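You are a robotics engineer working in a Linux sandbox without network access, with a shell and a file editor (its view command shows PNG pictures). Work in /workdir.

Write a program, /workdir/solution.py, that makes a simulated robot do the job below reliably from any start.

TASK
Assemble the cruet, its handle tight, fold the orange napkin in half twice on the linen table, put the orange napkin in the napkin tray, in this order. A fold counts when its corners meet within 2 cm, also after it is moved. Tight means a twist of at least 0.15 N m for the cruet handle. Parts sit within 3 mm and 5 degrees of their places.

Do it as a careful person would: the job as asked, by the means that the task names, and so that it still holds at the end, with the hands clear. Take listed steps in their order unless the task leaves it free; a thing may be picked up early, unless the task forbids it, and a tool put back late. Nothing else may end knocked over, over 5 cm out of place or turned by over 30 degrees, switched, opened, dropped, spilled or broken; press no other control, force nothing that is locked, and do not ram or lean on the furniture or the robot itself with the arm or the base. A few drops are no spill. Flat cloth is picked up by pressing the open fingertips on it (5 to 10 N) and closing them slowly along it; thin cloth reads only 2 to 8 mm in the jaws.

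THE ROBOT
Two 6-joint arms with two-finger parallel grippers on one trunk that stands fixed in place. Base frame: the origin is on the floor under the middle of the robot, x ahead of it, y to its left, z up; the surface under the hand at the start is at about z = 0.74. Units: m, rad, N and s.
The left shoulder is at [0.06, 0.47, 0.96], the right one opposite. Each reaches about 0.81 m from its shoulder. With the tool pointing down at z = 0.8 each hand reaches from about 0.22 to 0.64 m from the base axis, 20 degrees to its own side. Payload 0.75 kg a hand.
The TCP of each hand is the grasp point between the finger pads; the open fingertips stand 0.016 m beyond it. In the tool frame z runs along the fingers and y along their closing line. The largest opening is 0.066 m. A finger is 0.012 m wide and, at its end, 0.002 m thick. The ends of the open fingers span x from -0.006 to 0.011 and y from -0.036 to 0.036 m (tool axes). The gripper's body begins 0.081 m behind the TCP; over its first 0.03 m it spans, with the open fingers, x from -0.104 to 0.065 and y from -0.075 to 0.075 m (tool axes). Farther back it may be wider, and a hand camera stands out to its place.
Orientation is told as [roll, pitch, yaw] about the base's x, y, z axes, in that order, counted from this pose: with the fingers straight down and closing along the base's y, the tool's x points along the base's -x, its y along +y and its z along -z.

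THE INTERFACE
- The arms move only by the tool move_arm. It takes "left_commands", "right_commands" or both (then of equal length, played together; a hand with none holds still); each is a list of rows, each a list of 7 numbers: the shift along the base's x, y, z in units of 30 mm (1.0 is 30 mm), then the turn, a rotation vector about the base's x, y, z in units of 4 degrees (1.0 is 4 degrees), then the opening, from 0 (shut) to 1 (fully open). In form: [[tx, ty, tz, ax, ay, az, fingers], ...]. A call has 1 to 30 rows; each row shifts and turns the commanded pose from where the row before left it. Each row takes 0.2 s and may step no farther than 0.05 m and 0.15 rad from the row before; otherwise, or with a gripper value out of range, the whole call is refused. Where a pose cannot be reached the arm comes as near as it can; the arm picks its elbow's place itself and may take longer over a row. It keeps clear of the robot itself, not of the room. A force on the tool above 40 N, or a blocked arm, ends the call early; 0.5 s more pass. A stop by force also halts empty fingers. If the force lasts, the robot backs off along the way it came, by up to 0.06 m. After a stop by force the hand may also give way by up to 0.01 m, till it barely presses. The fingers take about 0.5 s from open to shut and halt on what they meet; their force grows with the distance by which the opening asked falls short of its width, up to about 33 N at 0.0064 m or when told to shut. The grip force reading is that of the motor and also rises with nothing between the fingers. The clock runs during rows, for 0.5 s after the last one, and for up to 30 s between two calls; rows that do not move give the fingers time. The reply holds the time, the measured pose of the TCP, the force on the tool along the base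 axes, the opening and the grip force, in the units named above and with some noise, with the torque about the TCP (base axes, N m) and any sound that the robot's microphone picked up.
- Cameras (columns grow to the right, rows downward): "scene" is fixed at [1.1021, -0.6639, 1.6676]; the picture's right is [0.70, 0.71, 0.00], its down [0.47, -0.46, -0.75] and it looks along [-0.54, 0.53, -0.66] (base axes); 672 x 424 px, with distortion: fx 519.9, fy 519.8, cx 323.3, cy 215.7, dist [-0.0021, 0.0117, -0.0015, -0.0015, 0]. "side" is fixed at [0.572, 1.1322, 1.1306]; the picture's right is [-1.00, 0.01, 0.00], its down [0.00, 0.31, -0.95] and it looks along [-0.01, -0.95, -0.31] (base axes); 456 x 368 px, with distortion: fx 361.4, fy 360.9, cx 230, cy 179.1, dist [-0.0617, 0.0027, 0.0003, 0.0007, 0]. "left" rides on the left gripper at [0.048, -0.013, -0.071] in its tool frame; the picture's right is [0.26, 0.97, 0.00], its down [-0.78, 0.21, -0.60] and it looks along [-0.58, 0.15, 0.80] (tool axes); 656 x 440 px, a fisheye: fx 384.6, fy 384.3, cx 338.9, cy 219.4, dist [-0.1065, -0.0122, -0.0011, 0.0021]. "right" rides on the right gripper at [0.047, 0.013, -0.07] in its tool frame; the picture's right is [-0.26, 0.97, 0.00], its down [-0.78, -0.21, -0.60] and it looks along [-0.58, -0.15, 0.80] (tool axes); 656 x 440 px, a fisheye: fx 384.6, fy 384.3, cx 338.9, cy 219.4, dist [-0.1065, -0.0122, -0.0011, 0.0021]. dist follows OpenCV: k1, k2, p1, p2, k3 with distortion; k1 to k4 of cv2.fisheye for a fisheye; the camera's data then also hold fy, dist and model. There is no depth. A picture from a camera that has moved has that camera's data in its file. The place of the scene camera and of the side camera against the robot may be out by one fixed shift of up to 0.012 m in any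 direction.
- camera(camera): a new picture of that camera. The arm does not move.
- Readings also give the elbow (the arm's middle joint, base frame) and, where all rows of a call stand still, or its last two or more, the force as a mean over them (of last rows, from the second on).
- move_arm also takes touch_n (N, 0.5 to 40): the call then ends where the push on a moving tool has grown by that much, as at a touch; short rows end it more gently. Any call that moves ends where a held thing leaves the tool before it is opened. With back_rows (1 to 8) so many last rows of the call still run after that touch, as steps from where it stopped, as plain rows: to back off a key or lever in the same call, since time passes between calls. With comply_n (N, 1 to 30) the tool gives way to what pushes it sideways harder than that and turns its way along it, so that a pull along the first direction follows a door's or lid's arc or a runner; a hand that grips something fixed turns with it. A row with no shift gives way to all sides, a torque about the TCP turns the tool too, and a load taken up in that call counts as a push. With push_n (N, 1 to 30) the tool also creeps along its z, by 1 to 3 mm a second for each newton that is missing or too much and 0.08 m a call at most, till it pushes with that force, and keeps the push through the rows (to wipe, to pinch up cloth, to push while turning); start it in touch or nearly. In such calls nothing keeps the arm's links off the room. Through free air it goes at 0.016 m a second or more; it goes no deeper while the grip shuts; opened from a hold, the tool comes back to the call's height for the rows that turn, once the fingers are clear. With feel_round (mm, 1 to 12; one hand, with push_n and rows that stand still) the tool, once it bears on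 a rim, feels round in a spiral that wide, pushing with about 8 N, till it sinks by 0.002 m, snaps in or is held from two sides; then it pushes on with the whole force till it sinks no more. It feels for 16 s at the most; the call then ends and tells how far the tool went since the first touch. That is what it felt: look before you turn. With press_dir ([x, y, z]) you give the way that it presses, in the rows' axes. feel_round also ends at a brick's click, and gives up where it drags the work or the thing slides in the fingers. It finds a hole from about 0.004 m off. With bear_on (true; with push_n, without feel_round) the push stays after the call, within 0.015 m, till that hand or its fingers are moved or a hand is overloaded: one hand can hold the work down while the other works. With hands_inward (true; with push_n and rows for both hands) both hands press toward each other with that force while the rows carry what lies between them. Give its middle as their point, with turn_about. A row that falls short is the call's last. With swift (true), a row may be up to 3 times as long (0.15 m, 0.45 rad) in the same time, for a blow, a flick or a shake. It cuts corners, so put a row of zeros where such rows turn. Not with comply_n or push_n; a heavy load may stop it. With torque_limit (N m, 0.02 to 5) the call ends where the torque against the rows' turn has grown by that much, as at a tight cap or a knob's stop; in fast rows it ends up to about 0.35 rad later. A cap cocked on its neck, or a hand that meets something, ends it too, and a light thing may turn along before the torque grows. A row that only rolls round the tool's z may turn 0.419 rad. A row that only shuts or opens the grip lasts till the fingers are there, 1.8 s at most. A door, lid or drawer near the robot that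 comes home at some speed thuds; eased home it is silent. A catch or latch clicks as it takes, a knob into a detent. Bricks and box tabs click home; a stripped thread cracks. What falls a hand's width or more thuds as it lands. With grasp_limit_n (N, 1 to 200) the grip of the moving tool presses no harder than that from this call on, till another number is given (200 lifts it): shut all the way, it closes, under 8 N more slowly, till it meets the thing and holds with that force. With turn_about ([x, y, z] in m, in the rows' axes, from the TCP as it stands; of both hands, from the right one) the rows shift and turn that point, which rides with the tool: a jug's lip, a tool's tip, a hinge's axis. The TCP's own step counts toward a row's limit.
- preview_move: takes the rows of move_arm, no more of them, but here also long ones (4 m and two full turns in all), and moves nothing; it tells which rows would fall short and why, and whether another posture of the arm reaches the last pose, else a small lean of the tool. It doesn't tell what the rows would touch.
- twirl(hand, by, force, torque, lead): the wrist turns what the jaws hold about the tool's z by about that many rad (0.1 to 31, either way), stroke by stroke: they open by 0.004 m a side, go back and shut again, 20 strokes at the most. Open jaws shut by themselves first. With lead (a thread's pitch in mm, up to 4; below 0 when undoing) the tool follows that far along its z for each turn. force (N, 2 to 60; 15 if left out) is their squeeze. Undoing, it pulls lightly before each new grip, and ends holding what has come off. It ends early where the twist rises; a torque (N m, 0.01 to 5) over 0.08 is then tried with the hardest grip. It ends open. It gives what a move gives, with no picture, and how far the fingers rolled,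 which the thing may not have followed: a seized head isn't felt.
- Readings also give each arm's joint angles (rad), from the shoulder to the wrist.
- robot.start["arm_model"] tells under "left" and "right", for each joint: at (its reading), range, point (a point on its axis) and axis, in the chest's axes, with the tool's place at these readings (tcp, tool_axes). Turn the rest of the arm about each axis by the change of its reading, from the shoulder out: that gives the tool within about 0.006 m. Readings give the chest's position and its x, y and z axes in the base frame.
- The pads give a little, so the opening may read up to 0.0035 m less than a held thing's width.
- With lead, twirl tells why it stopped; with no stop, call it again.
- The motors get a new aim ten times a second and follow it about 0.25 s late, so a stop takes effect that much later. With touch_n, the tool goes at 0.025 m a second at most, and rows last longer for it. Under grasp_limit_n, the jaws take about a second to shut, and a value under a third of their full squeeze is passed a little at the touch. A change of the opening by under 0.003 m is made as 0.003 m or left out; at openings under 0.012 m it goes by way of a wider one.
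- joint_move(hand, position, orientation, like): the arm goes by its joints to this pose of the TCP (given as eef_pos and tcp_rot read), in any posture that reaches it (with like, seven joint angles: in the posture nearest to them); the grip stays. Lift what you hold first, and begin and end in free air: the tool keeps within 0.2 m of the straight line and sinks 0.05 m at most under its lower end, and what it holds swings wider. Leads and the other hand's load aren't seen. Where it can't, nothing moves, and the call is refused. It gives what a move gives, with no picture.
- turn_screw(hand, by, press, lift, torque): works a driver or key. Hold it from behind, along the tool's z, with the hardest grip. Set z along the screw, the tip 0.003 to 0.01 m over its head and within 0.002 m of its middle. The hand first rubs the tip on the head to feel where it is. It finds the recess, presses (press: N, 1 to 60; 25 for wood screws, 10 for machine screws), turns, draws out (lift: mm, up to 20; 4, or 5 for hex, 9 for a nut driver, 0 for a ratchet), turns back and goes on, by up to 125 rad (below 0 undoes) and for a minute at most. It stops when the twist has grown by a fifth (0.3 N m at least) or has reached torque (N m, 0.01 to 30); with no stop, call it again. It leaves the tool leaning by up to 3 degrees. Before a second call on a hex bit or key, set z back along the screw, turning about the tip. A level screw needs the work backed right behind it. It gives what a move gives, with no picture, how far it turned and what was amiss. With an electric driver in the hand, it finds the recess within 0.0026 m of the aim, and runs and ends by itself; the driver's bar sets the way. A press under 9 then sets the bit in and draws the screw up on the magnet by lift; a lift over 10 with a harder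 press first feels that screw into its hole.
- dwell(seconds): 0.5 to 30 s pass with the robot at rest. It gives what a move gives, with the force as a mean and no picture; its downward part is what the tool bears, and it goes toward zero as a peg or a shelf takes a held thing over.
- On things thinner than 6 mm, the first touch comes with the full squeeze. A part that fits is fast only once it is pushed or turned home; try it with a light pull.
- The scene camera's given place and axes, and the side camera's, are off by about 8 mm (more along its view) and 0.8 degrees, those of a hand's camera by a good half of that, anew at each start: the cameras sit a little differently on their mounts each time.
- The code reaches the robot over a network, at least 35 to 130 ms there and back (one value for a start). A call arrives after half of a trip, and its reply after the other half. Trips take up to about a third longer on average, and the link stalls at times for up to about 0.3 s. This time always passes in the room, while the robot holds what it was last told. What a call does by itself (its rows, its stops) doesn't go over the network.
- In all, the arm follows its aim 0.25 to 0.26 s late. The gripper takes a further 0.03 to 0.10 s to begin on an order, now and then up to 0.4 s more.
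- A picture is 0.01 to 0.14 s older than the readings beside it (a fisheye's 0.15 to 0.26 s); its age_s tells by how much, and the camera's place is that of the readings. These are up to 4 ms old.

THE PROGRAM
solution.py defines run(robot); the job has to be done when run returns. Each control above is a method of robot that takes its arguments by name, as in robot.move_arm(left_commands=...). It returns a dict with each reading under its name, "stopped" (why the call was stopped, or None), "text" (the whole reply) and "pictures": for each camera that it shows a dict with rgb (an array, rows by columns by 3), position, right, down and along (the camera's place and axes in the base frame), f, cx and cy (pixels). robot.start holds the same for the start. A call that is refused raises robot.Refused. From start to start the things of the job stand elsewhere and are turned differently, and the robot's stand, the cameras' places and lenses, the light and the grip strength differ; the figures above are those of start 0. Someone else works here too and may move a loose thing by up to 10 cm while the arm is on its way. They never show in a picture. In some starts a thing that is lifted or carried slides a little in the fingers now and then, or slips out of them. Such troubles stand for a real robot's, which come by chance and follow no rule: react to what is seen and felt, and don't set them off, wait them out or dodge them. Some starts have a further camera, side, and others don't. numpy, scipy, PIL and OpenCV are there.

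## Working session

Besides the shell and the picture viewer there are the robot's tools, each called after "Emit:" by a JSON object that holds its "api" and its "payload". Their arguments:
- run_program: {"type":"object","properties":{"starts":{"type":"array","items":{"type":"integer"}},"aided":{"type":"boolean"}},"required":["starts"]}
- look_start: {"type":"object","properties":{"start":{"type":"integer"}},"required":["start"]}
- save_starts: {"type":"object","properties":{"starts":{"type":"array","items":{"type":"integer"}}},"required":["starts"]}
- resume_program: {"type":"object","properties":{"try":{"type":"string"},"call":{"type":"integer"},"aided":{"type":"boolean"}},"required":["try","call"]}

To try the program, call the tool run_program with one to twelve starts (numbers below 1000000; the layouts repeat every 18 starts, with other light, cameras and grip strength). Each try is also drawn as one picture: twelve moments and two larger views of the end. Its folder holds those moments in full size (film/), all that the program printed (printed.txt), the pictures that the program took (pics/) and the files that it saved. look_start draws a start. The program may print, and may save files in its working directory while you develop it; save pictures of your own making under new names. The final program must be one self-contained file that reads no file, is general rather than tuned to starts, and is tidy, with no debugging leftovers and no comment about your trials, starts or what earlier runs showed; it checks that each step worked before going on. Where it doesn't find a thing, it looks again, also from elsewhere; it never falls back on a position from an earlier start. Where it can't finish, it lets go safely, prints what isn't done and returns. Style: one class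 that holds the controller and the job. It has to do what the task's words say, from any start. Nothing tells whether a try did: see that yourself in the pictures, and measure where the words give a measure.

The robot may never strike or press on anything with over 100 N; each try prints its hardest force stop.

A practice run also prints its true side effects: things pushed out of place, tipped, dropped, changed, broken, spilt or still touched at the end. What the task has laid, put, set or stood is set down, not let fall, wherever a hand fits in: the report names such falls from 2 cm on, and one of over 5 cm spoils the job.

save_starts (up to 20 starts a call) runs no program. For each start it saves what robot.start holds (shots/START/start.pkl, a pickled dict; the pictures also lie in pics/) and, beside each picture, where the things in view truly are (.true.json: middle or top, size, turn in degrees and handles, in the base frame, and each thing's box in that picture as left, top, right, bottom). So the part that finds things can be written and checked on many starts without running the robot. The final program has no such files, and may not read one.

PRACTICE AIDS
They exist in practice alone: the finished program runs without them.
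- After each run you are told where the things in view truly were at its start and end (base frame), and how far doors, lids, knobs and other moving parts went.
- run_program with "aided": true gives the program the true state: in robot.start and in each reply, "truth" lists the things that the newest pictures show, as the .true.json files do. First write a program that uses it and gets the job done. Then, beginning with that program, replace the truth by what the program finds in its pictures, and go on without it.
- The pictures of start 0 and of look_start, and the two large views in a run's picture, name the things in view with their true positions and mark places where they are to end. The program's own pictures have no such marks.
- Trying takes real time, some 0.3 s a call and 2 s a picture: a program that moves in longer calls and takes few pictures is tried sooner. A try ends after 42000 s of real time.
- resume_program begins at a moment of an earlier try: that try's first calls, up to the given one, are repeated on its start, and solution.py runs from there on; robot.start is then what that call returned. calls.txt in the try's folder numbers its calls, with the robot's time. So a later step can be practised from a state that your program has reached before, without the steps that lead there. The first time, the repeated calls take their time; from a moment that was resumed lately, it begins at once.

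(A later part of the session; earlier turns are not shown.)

View /workdir/tmp/m.png

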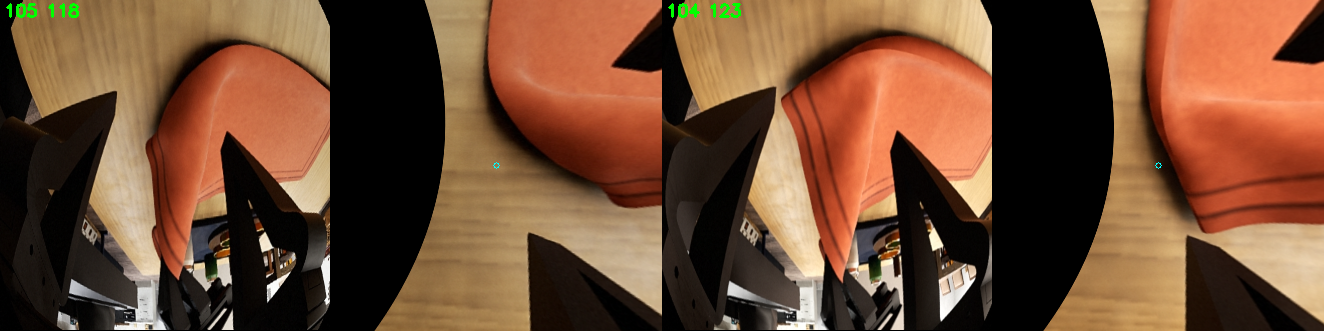

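```bash
cd /workdir && wc -l src/*.py && cat src/10_head.py
```

```text
  127 src/10_head.py
  385 src/20_geom.py
  279 src/30_control.py
  129 src/40_see.py
   50 src/45_survey.py
  199 src/50_cruet.py
   28 src/60_napkin_see.py
  254 src/70_napkin.py
 1451 total
"""Assemble the cruet, fold the orange napkin twice and lay it in the napkin tray."""
import re
from types import SimpleNamespace as Record

import cv2
import numpy as np
from scipy.optimize import least_squares
from scipy.spatial.transform import Rotation

HANDS = ("left", "right")
UP = np.array([0.0, 0.0, 1.0])
UPRIGHT = np.eye(3)
FINGERS_DOWN = np.diag([-1.0, 1.0, -1.0])
JOINTS = [0, 1, 3, 4, 5, 6]           # the readings that belong to real joints
OPENING = 0.066
TIP = 0.016                           # fingertips beyond the TCP
TIPS = np.array([0.0033, 0, TIP])     # their middle, in the tool frame
TABLE_Z = 0.74
TRAY_Z = TABLE_Z + 0.004              # floor of the cruet tray
CLOTH_Z = TABLE_Z + 0.001
SIDE = {"left": 1, "right": -1}

# A joint rests off its aim by its sag and its friction; both grow with gravity's lever (m).
SAG = np.array([0.0, 0.026, 0.018, 0.063, 0.040, 0.0])
FRICTION = np.array([0.0045, 0.001, 0.0, 0.0033, 0.0024, 0.0057])
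FRICTION_BY_LEVER = np.array([0.0, 0.0154, 0.028, 0.058, 0.018, 0.0])

# How far an arm may be from its model (joints, shift, base tilt, turn of its camera), and the scene camera.
ARM_DOUBT = np.r_[np.radians([1.2, 0.5, 0.5, 3, 3, 3]), [0.004] * 3, np.radians([0.3, 0.3, 0.4, 0.4, 0.4])]
SCENE_DOUBT = np.r_[[0.01] * 3, [0.012] * 3]

# How far a thing's place (3) and turn (3) may be from where it is expected.
ROUGH = [0.02, 0.02, 0.01, 0.06, 0.06, 0.2]
STANDING = [0.01, 0.01, 0.0015, 0.002, 0.002, 0.1]
GRIPPED = [0.005, 0.001, 0.005, 0.004, 0.04, 0.001]

# Merits of a match between a shape and a picture.
LIKELY, SURE = 0.45, 0.6
NO_MATCH = Record(merit=0.0)

# Straight edges of a finger's silhouette and two convex blocks that cover it:
# tool frame, y counted outward from the pad.
FINGER_EDGES = np.array([[(15.48, 17.39, -20), (8.2, 1.69, 16)],
                         [(7.5, 0.07, 15.86), (-1, 0.07, 15.86)],
                         [(-1.62, 0.07, 15.86), (-15.74, 3.94, -25)]]) / 1000
FINGER_BLOCKS = np.array([
    [(8.5, 0, 16), (-2, 0, 16), (8.5, 2, 16), (-2, 2, 16),
     (20, 5, -42), (20, 28, -42), (-22, 5, -42), (-22, 28, -42)],
    [(-22, 5, -42), (-22, 30, -42), (28, 6, -45), (28, 32, -45),
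     (28, 7, -64), (28, 32, -64), (-32, 8, -70), (-32, 45, -70)]]) / 1000


def turned_shape(solids, circles, rims=()):
    """A thing made of upright tubes (x, y, inner r, outer r, z0, z1) with circular edges (x, y, r, z)."""
    return Record(solids=np.array(solids) / 1000, circles=np.array([*rims, *circles]) / 1000, rims=len(rims))


def pot_shape(r):
    return turned_shape([(0, 0, 0, r, 0, 46), (0, 0, 0, 0.8 * r, 52, 58)],
                        [(0, 0, 0.8 * r, 58), (0, 0, 0.8 * r, 52), (0, 0, r, 46), (0, 0, r, 1.3)])


# grip_z: height of the fingertips on the part; seat: its place on the stand (m).
PARTS = {
    "column": Record(shape=turned_shape([(0, 0, 0, 10.3, 0, 55)], [(0, 0, 10.3, 55), (0, 0, 3.1, 55), (0, 0, 10.3, 0)]),
                     radius=0.0103, height=0.055, grip_z=0.02, seat=np.array([0, 0, 0.012]), colour="brown"),
    "handle": Record(shape=turned_shape([(0, 0, 0, 12.5, 20, 35.7), (0, 0, 0, 11, 0, 10.5), (0, 0, 0, 9, 36, 39)],
                                        [(0, 0, 12.5, 35.7), (0, 0, 12.5, 20), (0, 0, 11, 10.5), (0, 0, 11, 0)]),
                     radius=0.0125, height=0.041, grip_z=0.007, seat=np.array([0, 0, 0.067]), colour="gold"),
    "mustard": Record(shape=pot_shape(23.9), radius=0.024, height=0.062, grip_z=0.02,
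                      seat=np.array([-0.0333, -0.0333, 0.012]), colour="gold"),
    "oregano": Record(shape=pot_shape(18.4), radius=0.0185, height=0.062, grip_z=0.02,
                      seat=np.array([-0.0333, 0.0333, 0.012]), colour="green"),
    "pepper": Record(shape=pot_shape(20.9), radius=0.021, height=0.062, grip_z=0.02,
                     seat=np.array([0.0333, 0.0333, 0.012]), colour="black"),
    "salt": Record(shape=pot_shape(16), radius=0.016, height=0.062, grip_z=0.02,
                   seat=np.array([0.0333, -0.0333, 0.012]), colour="white"),
}
POTS = ("mustard", "oregano", "pepper", "salt")
RINGS = [(*PARTS[name].seat[:2] * 1000, PARTS[name].radius * 1000 + 4) for name in POTS]
RING_Z = 0.024
ROD_Z = 0.078
THREAD_Z = 0.070
CLEAR_Z = TRAY_Z + ROD_Z + 0.013      # above all of the cruet but its fitted handle
STAND_RADIUS = 0.0764
STROKE = 4.4                          # of the wrist when it screws the handle on
TIGHT = 0.25                          # twist to reach, with a margin for the noise of its reading
STAND = turned_shape(
    [(0, 0, 0, 76.4, 9, 12), (0, 0, 0, 2.8, 12, 76)] + [(x, y, r - 3.5, r, 12, 24) for x, y, r in RINGS],
    [(0, 0, 76.4, 12.3)] + [(x, y, r - inset, z) for x, y, r in RINGS for inset, z in ((3.5, 24), (0, 12.3), (3.5, 12))],
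    [(x, y, r, 24) for x, y, r in RINGS])
BRASS = np.array([0.3, 0.7, -0.8])    # colour weights under which a ring's rim stands out

HALF = 0.177                          # of the napkin's side
RIM, RIM_Z = 0.23, TABLE_Z + 0.03     # the napkin tray's rim

# Where the arms reach well: the middle of the open napkin's near hem and of the folded one's, each facing
# into the cloth, and the point to which the strip's end is drawn before it is turned over.
OPEN_HEM = Record(origin=np.array([0.352, -0.01, CLOTH_Z]), yaw=0.0)
FOLDED_HEM = Record(origin=np.array([0.452, -0.1, CLOTH_Z]), yaw=0.94)
NEAR_END = Record(origin=np.array([0.3, -0.11, CLOTH_Z]), yaw=-0.3)
FAR_END = Record(origin=np.array([0.495, -0.045, CLOTH_Z]), yaw=-0.3)

# Ways to slip under a raised hem: the jaws' opening, their slant and roll, how high and how far from the raised
# point the lower finger enters, and how far from the corner's two edges it grips.
UNDER_PLEAT = Record(lean=0.0, opening=0.055, slant=0.25, roll=0.5, height=0.003, gap=0.03, grip=(0.026, 0.024))
UNDER_CORNER = Record(lean=0.0, opening=0.066, slant=0.3, roll=0.6, height=0.005, gap=0.078, grip=(0.025, 0.024),
                      top=np.array([0.395, -0.115, TABLE_Z + 0.16]), hoist=(0.3, -0.1, 0.3))
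UNDER_FOLD = Record(lean=0.4, opening=0.06, slant=0.5, roll=0.4, height=0.003, gap=0.03, grip=(0.022, 0.024))
UNDER_PAIR = Record(lean=0.35, opening=0.06, slant=0.05, roll=0.3, height=0.003, gap=0.04, grip=(0.024, 0.024),
                    top=np.array([0.325, -0.11, TABLE_Z + 0.07]), hoist=(-0.3, -0.55, 0.6))
UNDER_SPINE = Record(opening=0.066, slant=0.0, roll=0.1, height=0.003, grip=(0.05, 0.0))

# Paths of the fingertips (ahead, height, pitch and the left hand's roll), with a look before each new leg.
LAYING = (((0.01, 0.32), (0.065, 0.285), (0.16, 0.19, 0.1)),
          ((0.175, 0.128, 0.2), (0.125, 0.09, 0.5), (0.065, 0.035, 0.4, 0.2)),
          ((0.029, 0.012, 0.15, 0.1),))
FLIPPING = (((-0.2, 0.09, 0.2), (-0.225, 0.15, -0.1)),
            ((-0.16, 0.14, -0.4), (-0.08, 0.085, -0.5), (-0.05, 0.05, -0.4)),
            ((-0.032, 0.016, -0.2),))
CARRYING = ((-0.25, 0.07, 0.06, 0.7), (-0.17, 0.04, 0.08, 0.1), (-0.09, 0, 0.08, -0.2), (0, 0, 0.06, 0), (0.047, 0, 0.018, 0))


class Unfinished(Exception):
    """A step that could not be done."""
```

```bash
cd /workdir && cat src/70_napkin.py
```

```text
    # ---- Taking hold of cloth ----

    def press(self, hand, pose):
        """Go down from a pose until the fingertips press with about 7 N; returns the place that they are kept from."""
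        self.settle(hand, pose, TIPS, 0.0015)
        level, depth = self.tips(hand)[2], 0.012
        for _ in range(4):
            self.lower(hand, depth, step=0.004)
            level -= depth
            depth = 0.0045 - (self.tips(hand)[2] - level)
            if depth < 0.0008:
                break
        return at_height(self.tips(hand), level)

    def outward(self, hand, place):
        return bearing(heading(place - self.arms[hand].true.points[0]))

    def pinch(self, hand, poses, openings, give=0.0):
        """Press the fingertips down from the first pose and shut them slowly, along the others."""
        (place, tool), self.arms[hand].opening = poses[0], openings[0]
        self.move(*[{hand: (place + rise * UP, tool)} for rise in (0.06, 0.005)], step=0.02)
        shift = self.press(hand, poses[0]) - place - tool @ TIPS + give - 0.003 * self.outward(hand, place)
        self.follow({hand: [(place + shift, tool) for place, tool in poses]}, rest=5, openings=openings)
        return self.holds_cloth([hand])

    def nip(self, hand, spot, yaw):
        """Pinch up a pleat that runs along yaw."""
        return self.pinch(hand, [self.tips_at(hand, spot + 0.009 * UP, pointing_down(yaw))] * 7, np.linspace(0.044, 0, 7))

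    def scoop(self, hand, spot, yaw):
        """Take up an edge on the left of yaw: one finger rests on a spot while the other sweeps the edge up to it."""
        openings = np.linspace(0.058, 0, 9)
        poses = [self.tips_at(hand, off(Record(origin=spot, yaw=yaw), 0, opening / 2, 0.01),
                              turn(-tilt * bearing(yaw)) @ pointing_down(yaw))
                 for opening, tilt in zip(openings, np.linspace(0.02, 0.07, 9))]
        return self.pinch(hand, poses, openings, 0.003 * bearing(yaw - np.pi / 2))

    def spade_pose(self, hand, corner, style, ahead, aside, height=0.004, roll=0.0):
        """The pose with the fingers slanting one above the other, the lower one's tip ahead and inboard of a corner."""
        side = SIDE[hand]
        tool = pitched(hand, corner.yaw - side * (style.slant + 0.8 * roll), 0.78) @ turn(-side * roll * UP)
        return off(corner, ahead, -side * aside, height) + tool @ ([0, side * (style.opening / 2 + 0.002), 0] - TIPS), tool

    def slip_under(self, hand, corner, style, entry):
        """Slip the lower finger under a raised edge, so far from its corner, and slide it to where it is to grip."""
        self.arms[hand].opening = style.opening
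        goals = [{hand: self.spade_pose(hand, corner, style, *point)} for point in (
            (-0.02, entry - 0.008, 0.035, style.roll), (-0.022, entry, style.height, style.roll),
            (0.018, entry, style.height, style.roll), (0.018, max(entry - 0.04, style.grip[1]), 0.004, style.roll / 3), style.grip)]
        self.move(*goals[:2])
        self.move(*goals[2:], step=0.01)

    def shut_on_lower_finger(self, hand, corner, style):
        (place, tool), openings = self.spade_pose(hand, corner, style, *style.grip), np.linspace(style.opening, 0, 7)
        self.follow({hand: [(place + (opening - openings[0]) / 2 * SIDE[hand] * tool[:, 1], tool) for opening in openings]},
                    rest=5, openings=openings)
        return self.holds_cloth([hand])

    def hover(self, hand, corner, style, height):
        spot = off(corner, 0, SIDE[hand] * (height - 0.05), height)
        self.move({hand: self.holding(hand, spot, pitched(hand, corner.yaw, 0.15, style.lean))}, step=0.035)

    def take_corner(self, hand, corner, raised, style):
        """Find a corner and grip it flat, by way of a raised point of its hem."""
        side, self.arms[hand].opening = SIDE[hand], OPENING
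        self.hover(hand, corner, style, 0.06)
        seen = fit_edges([self.look(hand)], corner, [(0.06, 0), (0, 0), (0, -0.04 * side)][::side], 0.05, 0.5)
        if not seen:
            return False
        corner = Record(origin=seen.origin, yaw=heading(raised - seen.origin) + side * np.pi / 2)
        self.slip_under(hand, corner, style, norm((raised - seen.origin)[:2]) - style.gap)
        (ahead, aside), outward = style.grip, np.arange(0, 0.045, 0.001)
        for attempt in range(4):
            line = np.array([[off(corner, ahead + 0.01, side * (out - aside), 0.007) for out in outward]])
            self.margins[hand] = outward[cloth_votes(self.look(hand), line)[0] > 0].max(initial=0)
            if abs(self.margins[hand] - aside) < 0.0055 or attempt == 3:
                break
            corner.origin = off(corner, 0, side * (self.margins[hand] - aside))
            self.move({hand: self.spade_pose(hand, corner, style, ahead, aside)}, step=0.005)
        return self.shut_on_lower_finger(hand, corner, style)

    def holding(self, hand, spot, tool):
        """The pose with the fingertips at a spot, leaning away from the shoulder as far as it takes to reach."""
        axis = np.cross(self.outward(hand, spot), UP)
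        poses = [(spot - leaning @ TIPS, leaning) for leaning in (turn(lean * axis) @ tool for lean in np.arange(0, 1.1, 0.03))]
        return next((pose for pose in poses if self.reaches(hand, pose)), poses[-1])

    def holds_cloth(self, hands):
        return all(0.0011 < self.width(hand) < 0.014 for hand in hands)

    def drop_flaps(self, poses, way, width):
        """Open the hands with the fingers on the cloth's side at rest, so that the held corners fall flat that way."""
        openings = np.linspace(0, width, 5)
        paths = {}
        for hand, (place, tool) in poses.items():
            aside = at_height(tool[:, 1] * np.sign(tool[:, 1] @ way), abs(tool[2, 1]))
            paths[hand] = [self.holding(hand, place + tool @ TIPS + opening / 2 * aside, tool) for opening in openings]
        self.follow(paths, rest=3, openings=openings)
        self.lift_off(poses, 0.01 * way)

    def lift_off(self, hands, shift=0.0):
        self.move(*[{hand: self.holding(hand, self.tips(hand) + shift + rise * UP, self.pose(hand)[1]) for hand in hands}
                    for rise in (0.005, 0.08)], step=0.015)

    def let_go(self, hands):
        self.set_opening(hands, 0.06)
        self.lift_off(hands)

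    # ---- Folding the napkin ----

    def slide_napkin(self, hem):
        """Slide the open napkin under the fingertips until its near hem lies where both hands can slip under it."""
        def at(hand, frame, height):
            spot = off(frame, 0.21, 0.12 * SIDE[hand], height)
            return self.tips_at(hand, spot, pointing_down(heading(self.outward(hand, spot))))

        self.set_opening(HANDS, 0.015, rows=1)
        self.move(*[{hand: at(hand, hem, height) for hand in HANDS} for height in (0.1, 0.02)])
        shift, spin = OPEN_HEM.origin - hem.origin, OPEN_HEM.yaw - hem.yaw
        frames = [Record(origin=hem.origin + t * shift, yaw=hem.yaw + t * spin) for t in np.linspace(0, 1, 20)]
        levels = {hand: self.press(hand, at(hand, hem, 0.01))[2] - TABLE_Z for hand in HANDS}
        self.follow({hand: [at(hand, frame, levels[hand]) for frame in frames] for hand in HANDS})
        self.lift_off(HANDS)

    def take_hem(self, hem):
        """Take the near hem by its corners: each hand in turn raises it for the other."""
        way = bearing(hem.yaw)
        if not self.nip("left", off(hem, 0.012), hem.yaw):
            return False
        self.move({"left": self.holding("left", off(hem, 0.02, 0, 0.06), turn(-0.65 * way) @ pointing_down(hem.yaw - 0.25))}, step=0.015)
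        if not self.take_corner("right", Record(origin=off(hem, -0.015, -0.135), yaw=hem.yaw - 0.1), off(hem, 0.008), UNDER_PLEAT):
            return False
        return self.take_left_corner(Record(origin=off(hem, -0.02, 0.13), yaw=hem.yaw + 0.1), UNDER_CORNER)

    def take_left_corner(self, corner, style):
        """The left hand lets go, and the right hand raises its corner so that the left can take the other."""
        self.let_go(["left"])
        self.hover("left", corner, style, 0.1)
        self.move({"right": self.holding("right", style.top, pitched("right", *style.hoist))})
        return self.take_corner("left", corner, style.top, style)

    def hem_poses(self, hem, ahead, height, pitch=0.0, lean=0.28):
        """Poses that hold the hem by its corners, ahead of the line on which it is to lie."""
        shift = self.margins["right"] - self.margins["left"]
        return {hand: self.holding(hand, off(hem, ahead, (shift + SIDE[hand] * self.span) / 2, height),
                                   pitched(hand, hem.yaw, pitch, lean)) for hand in HANDS}

    def lower_hem(self, hem):
        """The hem that lies on the table under the hands."""
        views = [self.look(camera) for camera in ("scene", *HANDS)]
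        return fit_edges(views, hem, [(0.05, HALF), (0, HALF), (0, -HALF), (0.05, -HALF)], 0.06, 0.15) or hem

    def hang(self):
        """Part the hands until the hem holds them back, and lift the napkin over the place where it is to lie."""
        for self.span in np.arange(0.296, 0.36, 0.008):
            self.move(self.hem_poses(OPEN_HEM, 0.05, 0.13), rest=2)
            lag = self.span - norm(self.tips("left") - self.tips("right"))
            if lag > 0.005:
                break
        self.span -= lag - 0.002
        self.move(self.hem_poses(OPEN_HEM, 0.09, 0.35), self.hem_poses(FOLDED_HEM, 0, 0.35), step=0.02, rest=10)

    def lay_folded(self):
        """Lay the lower half of the hanging napkin down and bring the upper half back over it."""
        hem = FOLDED_HEM
        for index, leg in enumerate(LAYING):
            hem = self.lower_hem(hem) if index else hem
            self.move(*[self.hem_poses(hem, *point) for point in leg], step=0.012)
        self.drop_flaps(self.hem_poses(hem, *LAYING[-1][-1]), -bearing(hem.yaw), 0.04)

    def take_end(self, strip):
        """Take the folded strip's near end by its corners, beginning with a scoop of its fold."""
        def raising(end):
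            return self.holding("left", off(end, 0.025, aside, 0.066), turn(-0.55 * bearing(end.yaw)) @ pointing_down(end.yaw))

        fold, pair = [Record(origin=corner, yaw=strip.yaw) for corner in strip.corners[:2]]
        self.move({"left": self.tips_at("left", off(fold, 0.01, -0.016, 0.07), pointing_down(strip.yaw))}, step=0.035)
        fold = fit_edges([self.look("left")], fold, [(0.1, 0), (0, 0), (0, -0.08)], 0.04, 0.2)
        if not fold or not self.scoop("left", off(fold, 0.02, -0.045), fold.yaw):
            return False
        aside = (self.tips("left") - pair.origin) @ bearing(strip.yaw + np.pi / 2) - 0.036
        self.move({"left": raising(pair)}, step=0.015)
        if not self.take_corner("right", pair, off(pair, 0.003, aside), UNDER_FOLD):
            return False
        self.move(*[{"right": self.holding("right", off(end, 0.022, 0.01, 0.04), pitched("right", end.yaw, -0.2, 0.5)),
                     "left": raising(end)} for end in (pair, NEAR_END)], step=0.012)
        return self.take_left_corner(Record(origin=off(NEAR_END, 0, 0.13), yaw=NEAR_END.yaw), UNDER_PAIR)

    def far_end(self, end, radius):
        """The strip's end that lies on the table, found by its two free corners."""
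        half = (self.span + sum(self.margins.values())) / 2
        views, pair = [self.look(camera) for camera in ("scene", *HANDS)], Record(origin=off(end, 0, -half), yaw=end.yaw)
        pair = fit_edges(views, pair, [(-0.08, 0), (0, 0), (0, 0.16)], radius, 4 * radius) or pair
        return Record(origin=off(pair, 0, half), yaw=pair.yaw)

    def flip_end(self):
        """Draw the strip within reach by its near end and turn that end over onto the far one."""
        end, self.span = FAR_END, 0.168 - sum(self.margins.values())
        for leg, radius in zip(FLIPPING, (0.0, 0.07, 0.03)):
            end = self.far_end(end, radius) if radius else end
            self.move(*[self.hem_poses(end, *point, 0.48) for point in leg], step=0.012)
        self.drop_flaps(self.hem_poses(end, *FLIPPING[-1][-1], 0.48), bearing(end.yaw), 0.04)

    def near_hem(self):
        napkin = self.find_napkin()
        return Record(origin=napkin.corners[:2].mean(0), yaw=heading(napkin.corners[0] - napkin.corners[1]) - np.pi / 2)

    def first_fold(self):
        hem = self.near_hem()
        if norm(hem.origin - OPEN_HEM.origin) > 0.015 or abs(hem.yaw) > 0.05:
            self.slide_napkin(hem)
            hem = self.near_hem()
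        if not self.take_hem(hem):
            raise Unfinished("the napkin's corners could not be taken up")
        self.hang()
        self.lay_folded()

    def second_fold(self):
        strip = self.find_napkin(FOLDED_HEM.yaw - np.pi / 2)
        if not self.take_end(strip):
            raise Unfinished("the folded napkin's end could not be taken up")
        self.flip_end()

    # ---- Putting the napkin away ----


    def take_spine(self, square):
        """Grip all layers flat at the middle of the second fold, which the right hand raises for the left."""
        spine = Record(origin=square.corners[:2].mean(0), yaw=heading(square.corners[0] - square.corners[1]) - np.pi / 2)
        if not self.scoop("right", off(spine, 0.042, -0.058), spine.yaw + np.pi / 2):
            return None
        self.move({"right": self.holding("right", off(spine, 0.046, -0.058, 0.03), pitched("right", spine.yaw, -0.45, 0.6))}, step=0.01)
        self.slip_under("left", spine, UNDER_SPINE, 0.0)
        held = self.shut_on_lower_finger("left", spine, UNDER_SPINE)
        self.let_go(["right"])
        self.move({"right": self.holding("right", off(spine, 0, -0.25, 0.22), pointing_down(0))}, step=0.04)
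        return spine if held else None

    def carry(self, spine, tray):
        """Draw the folded napkin over the tray's rim by its fold and lay it down on the floor of the tray."""
        def at(spot, yaw):
            return {"left": self.holding("left", spot, pitched("left", yaw, 0))}

        self.move(at(self.tips("left") + 0.03 * UP, spine.yaw),
                  *[at(off(tray, *point), tray.yaw - np.pi + swing) for *point, swing in CARRYING], step=0.012)
        self.drop_flaps(at(off(tray, *CARRYING[-1][:3]), tray.yaw - np.pi), bearing(tray.yaw), 0.04)

    def put_away(self):
        tray = self.find_tray()
        spine = self.take_spine(self.find_napkin(FAR_END.yaw))
        if not spine:
            raise Unfinished("the folded napkin could not be taken up")
        self.carry(spine, tray)
```

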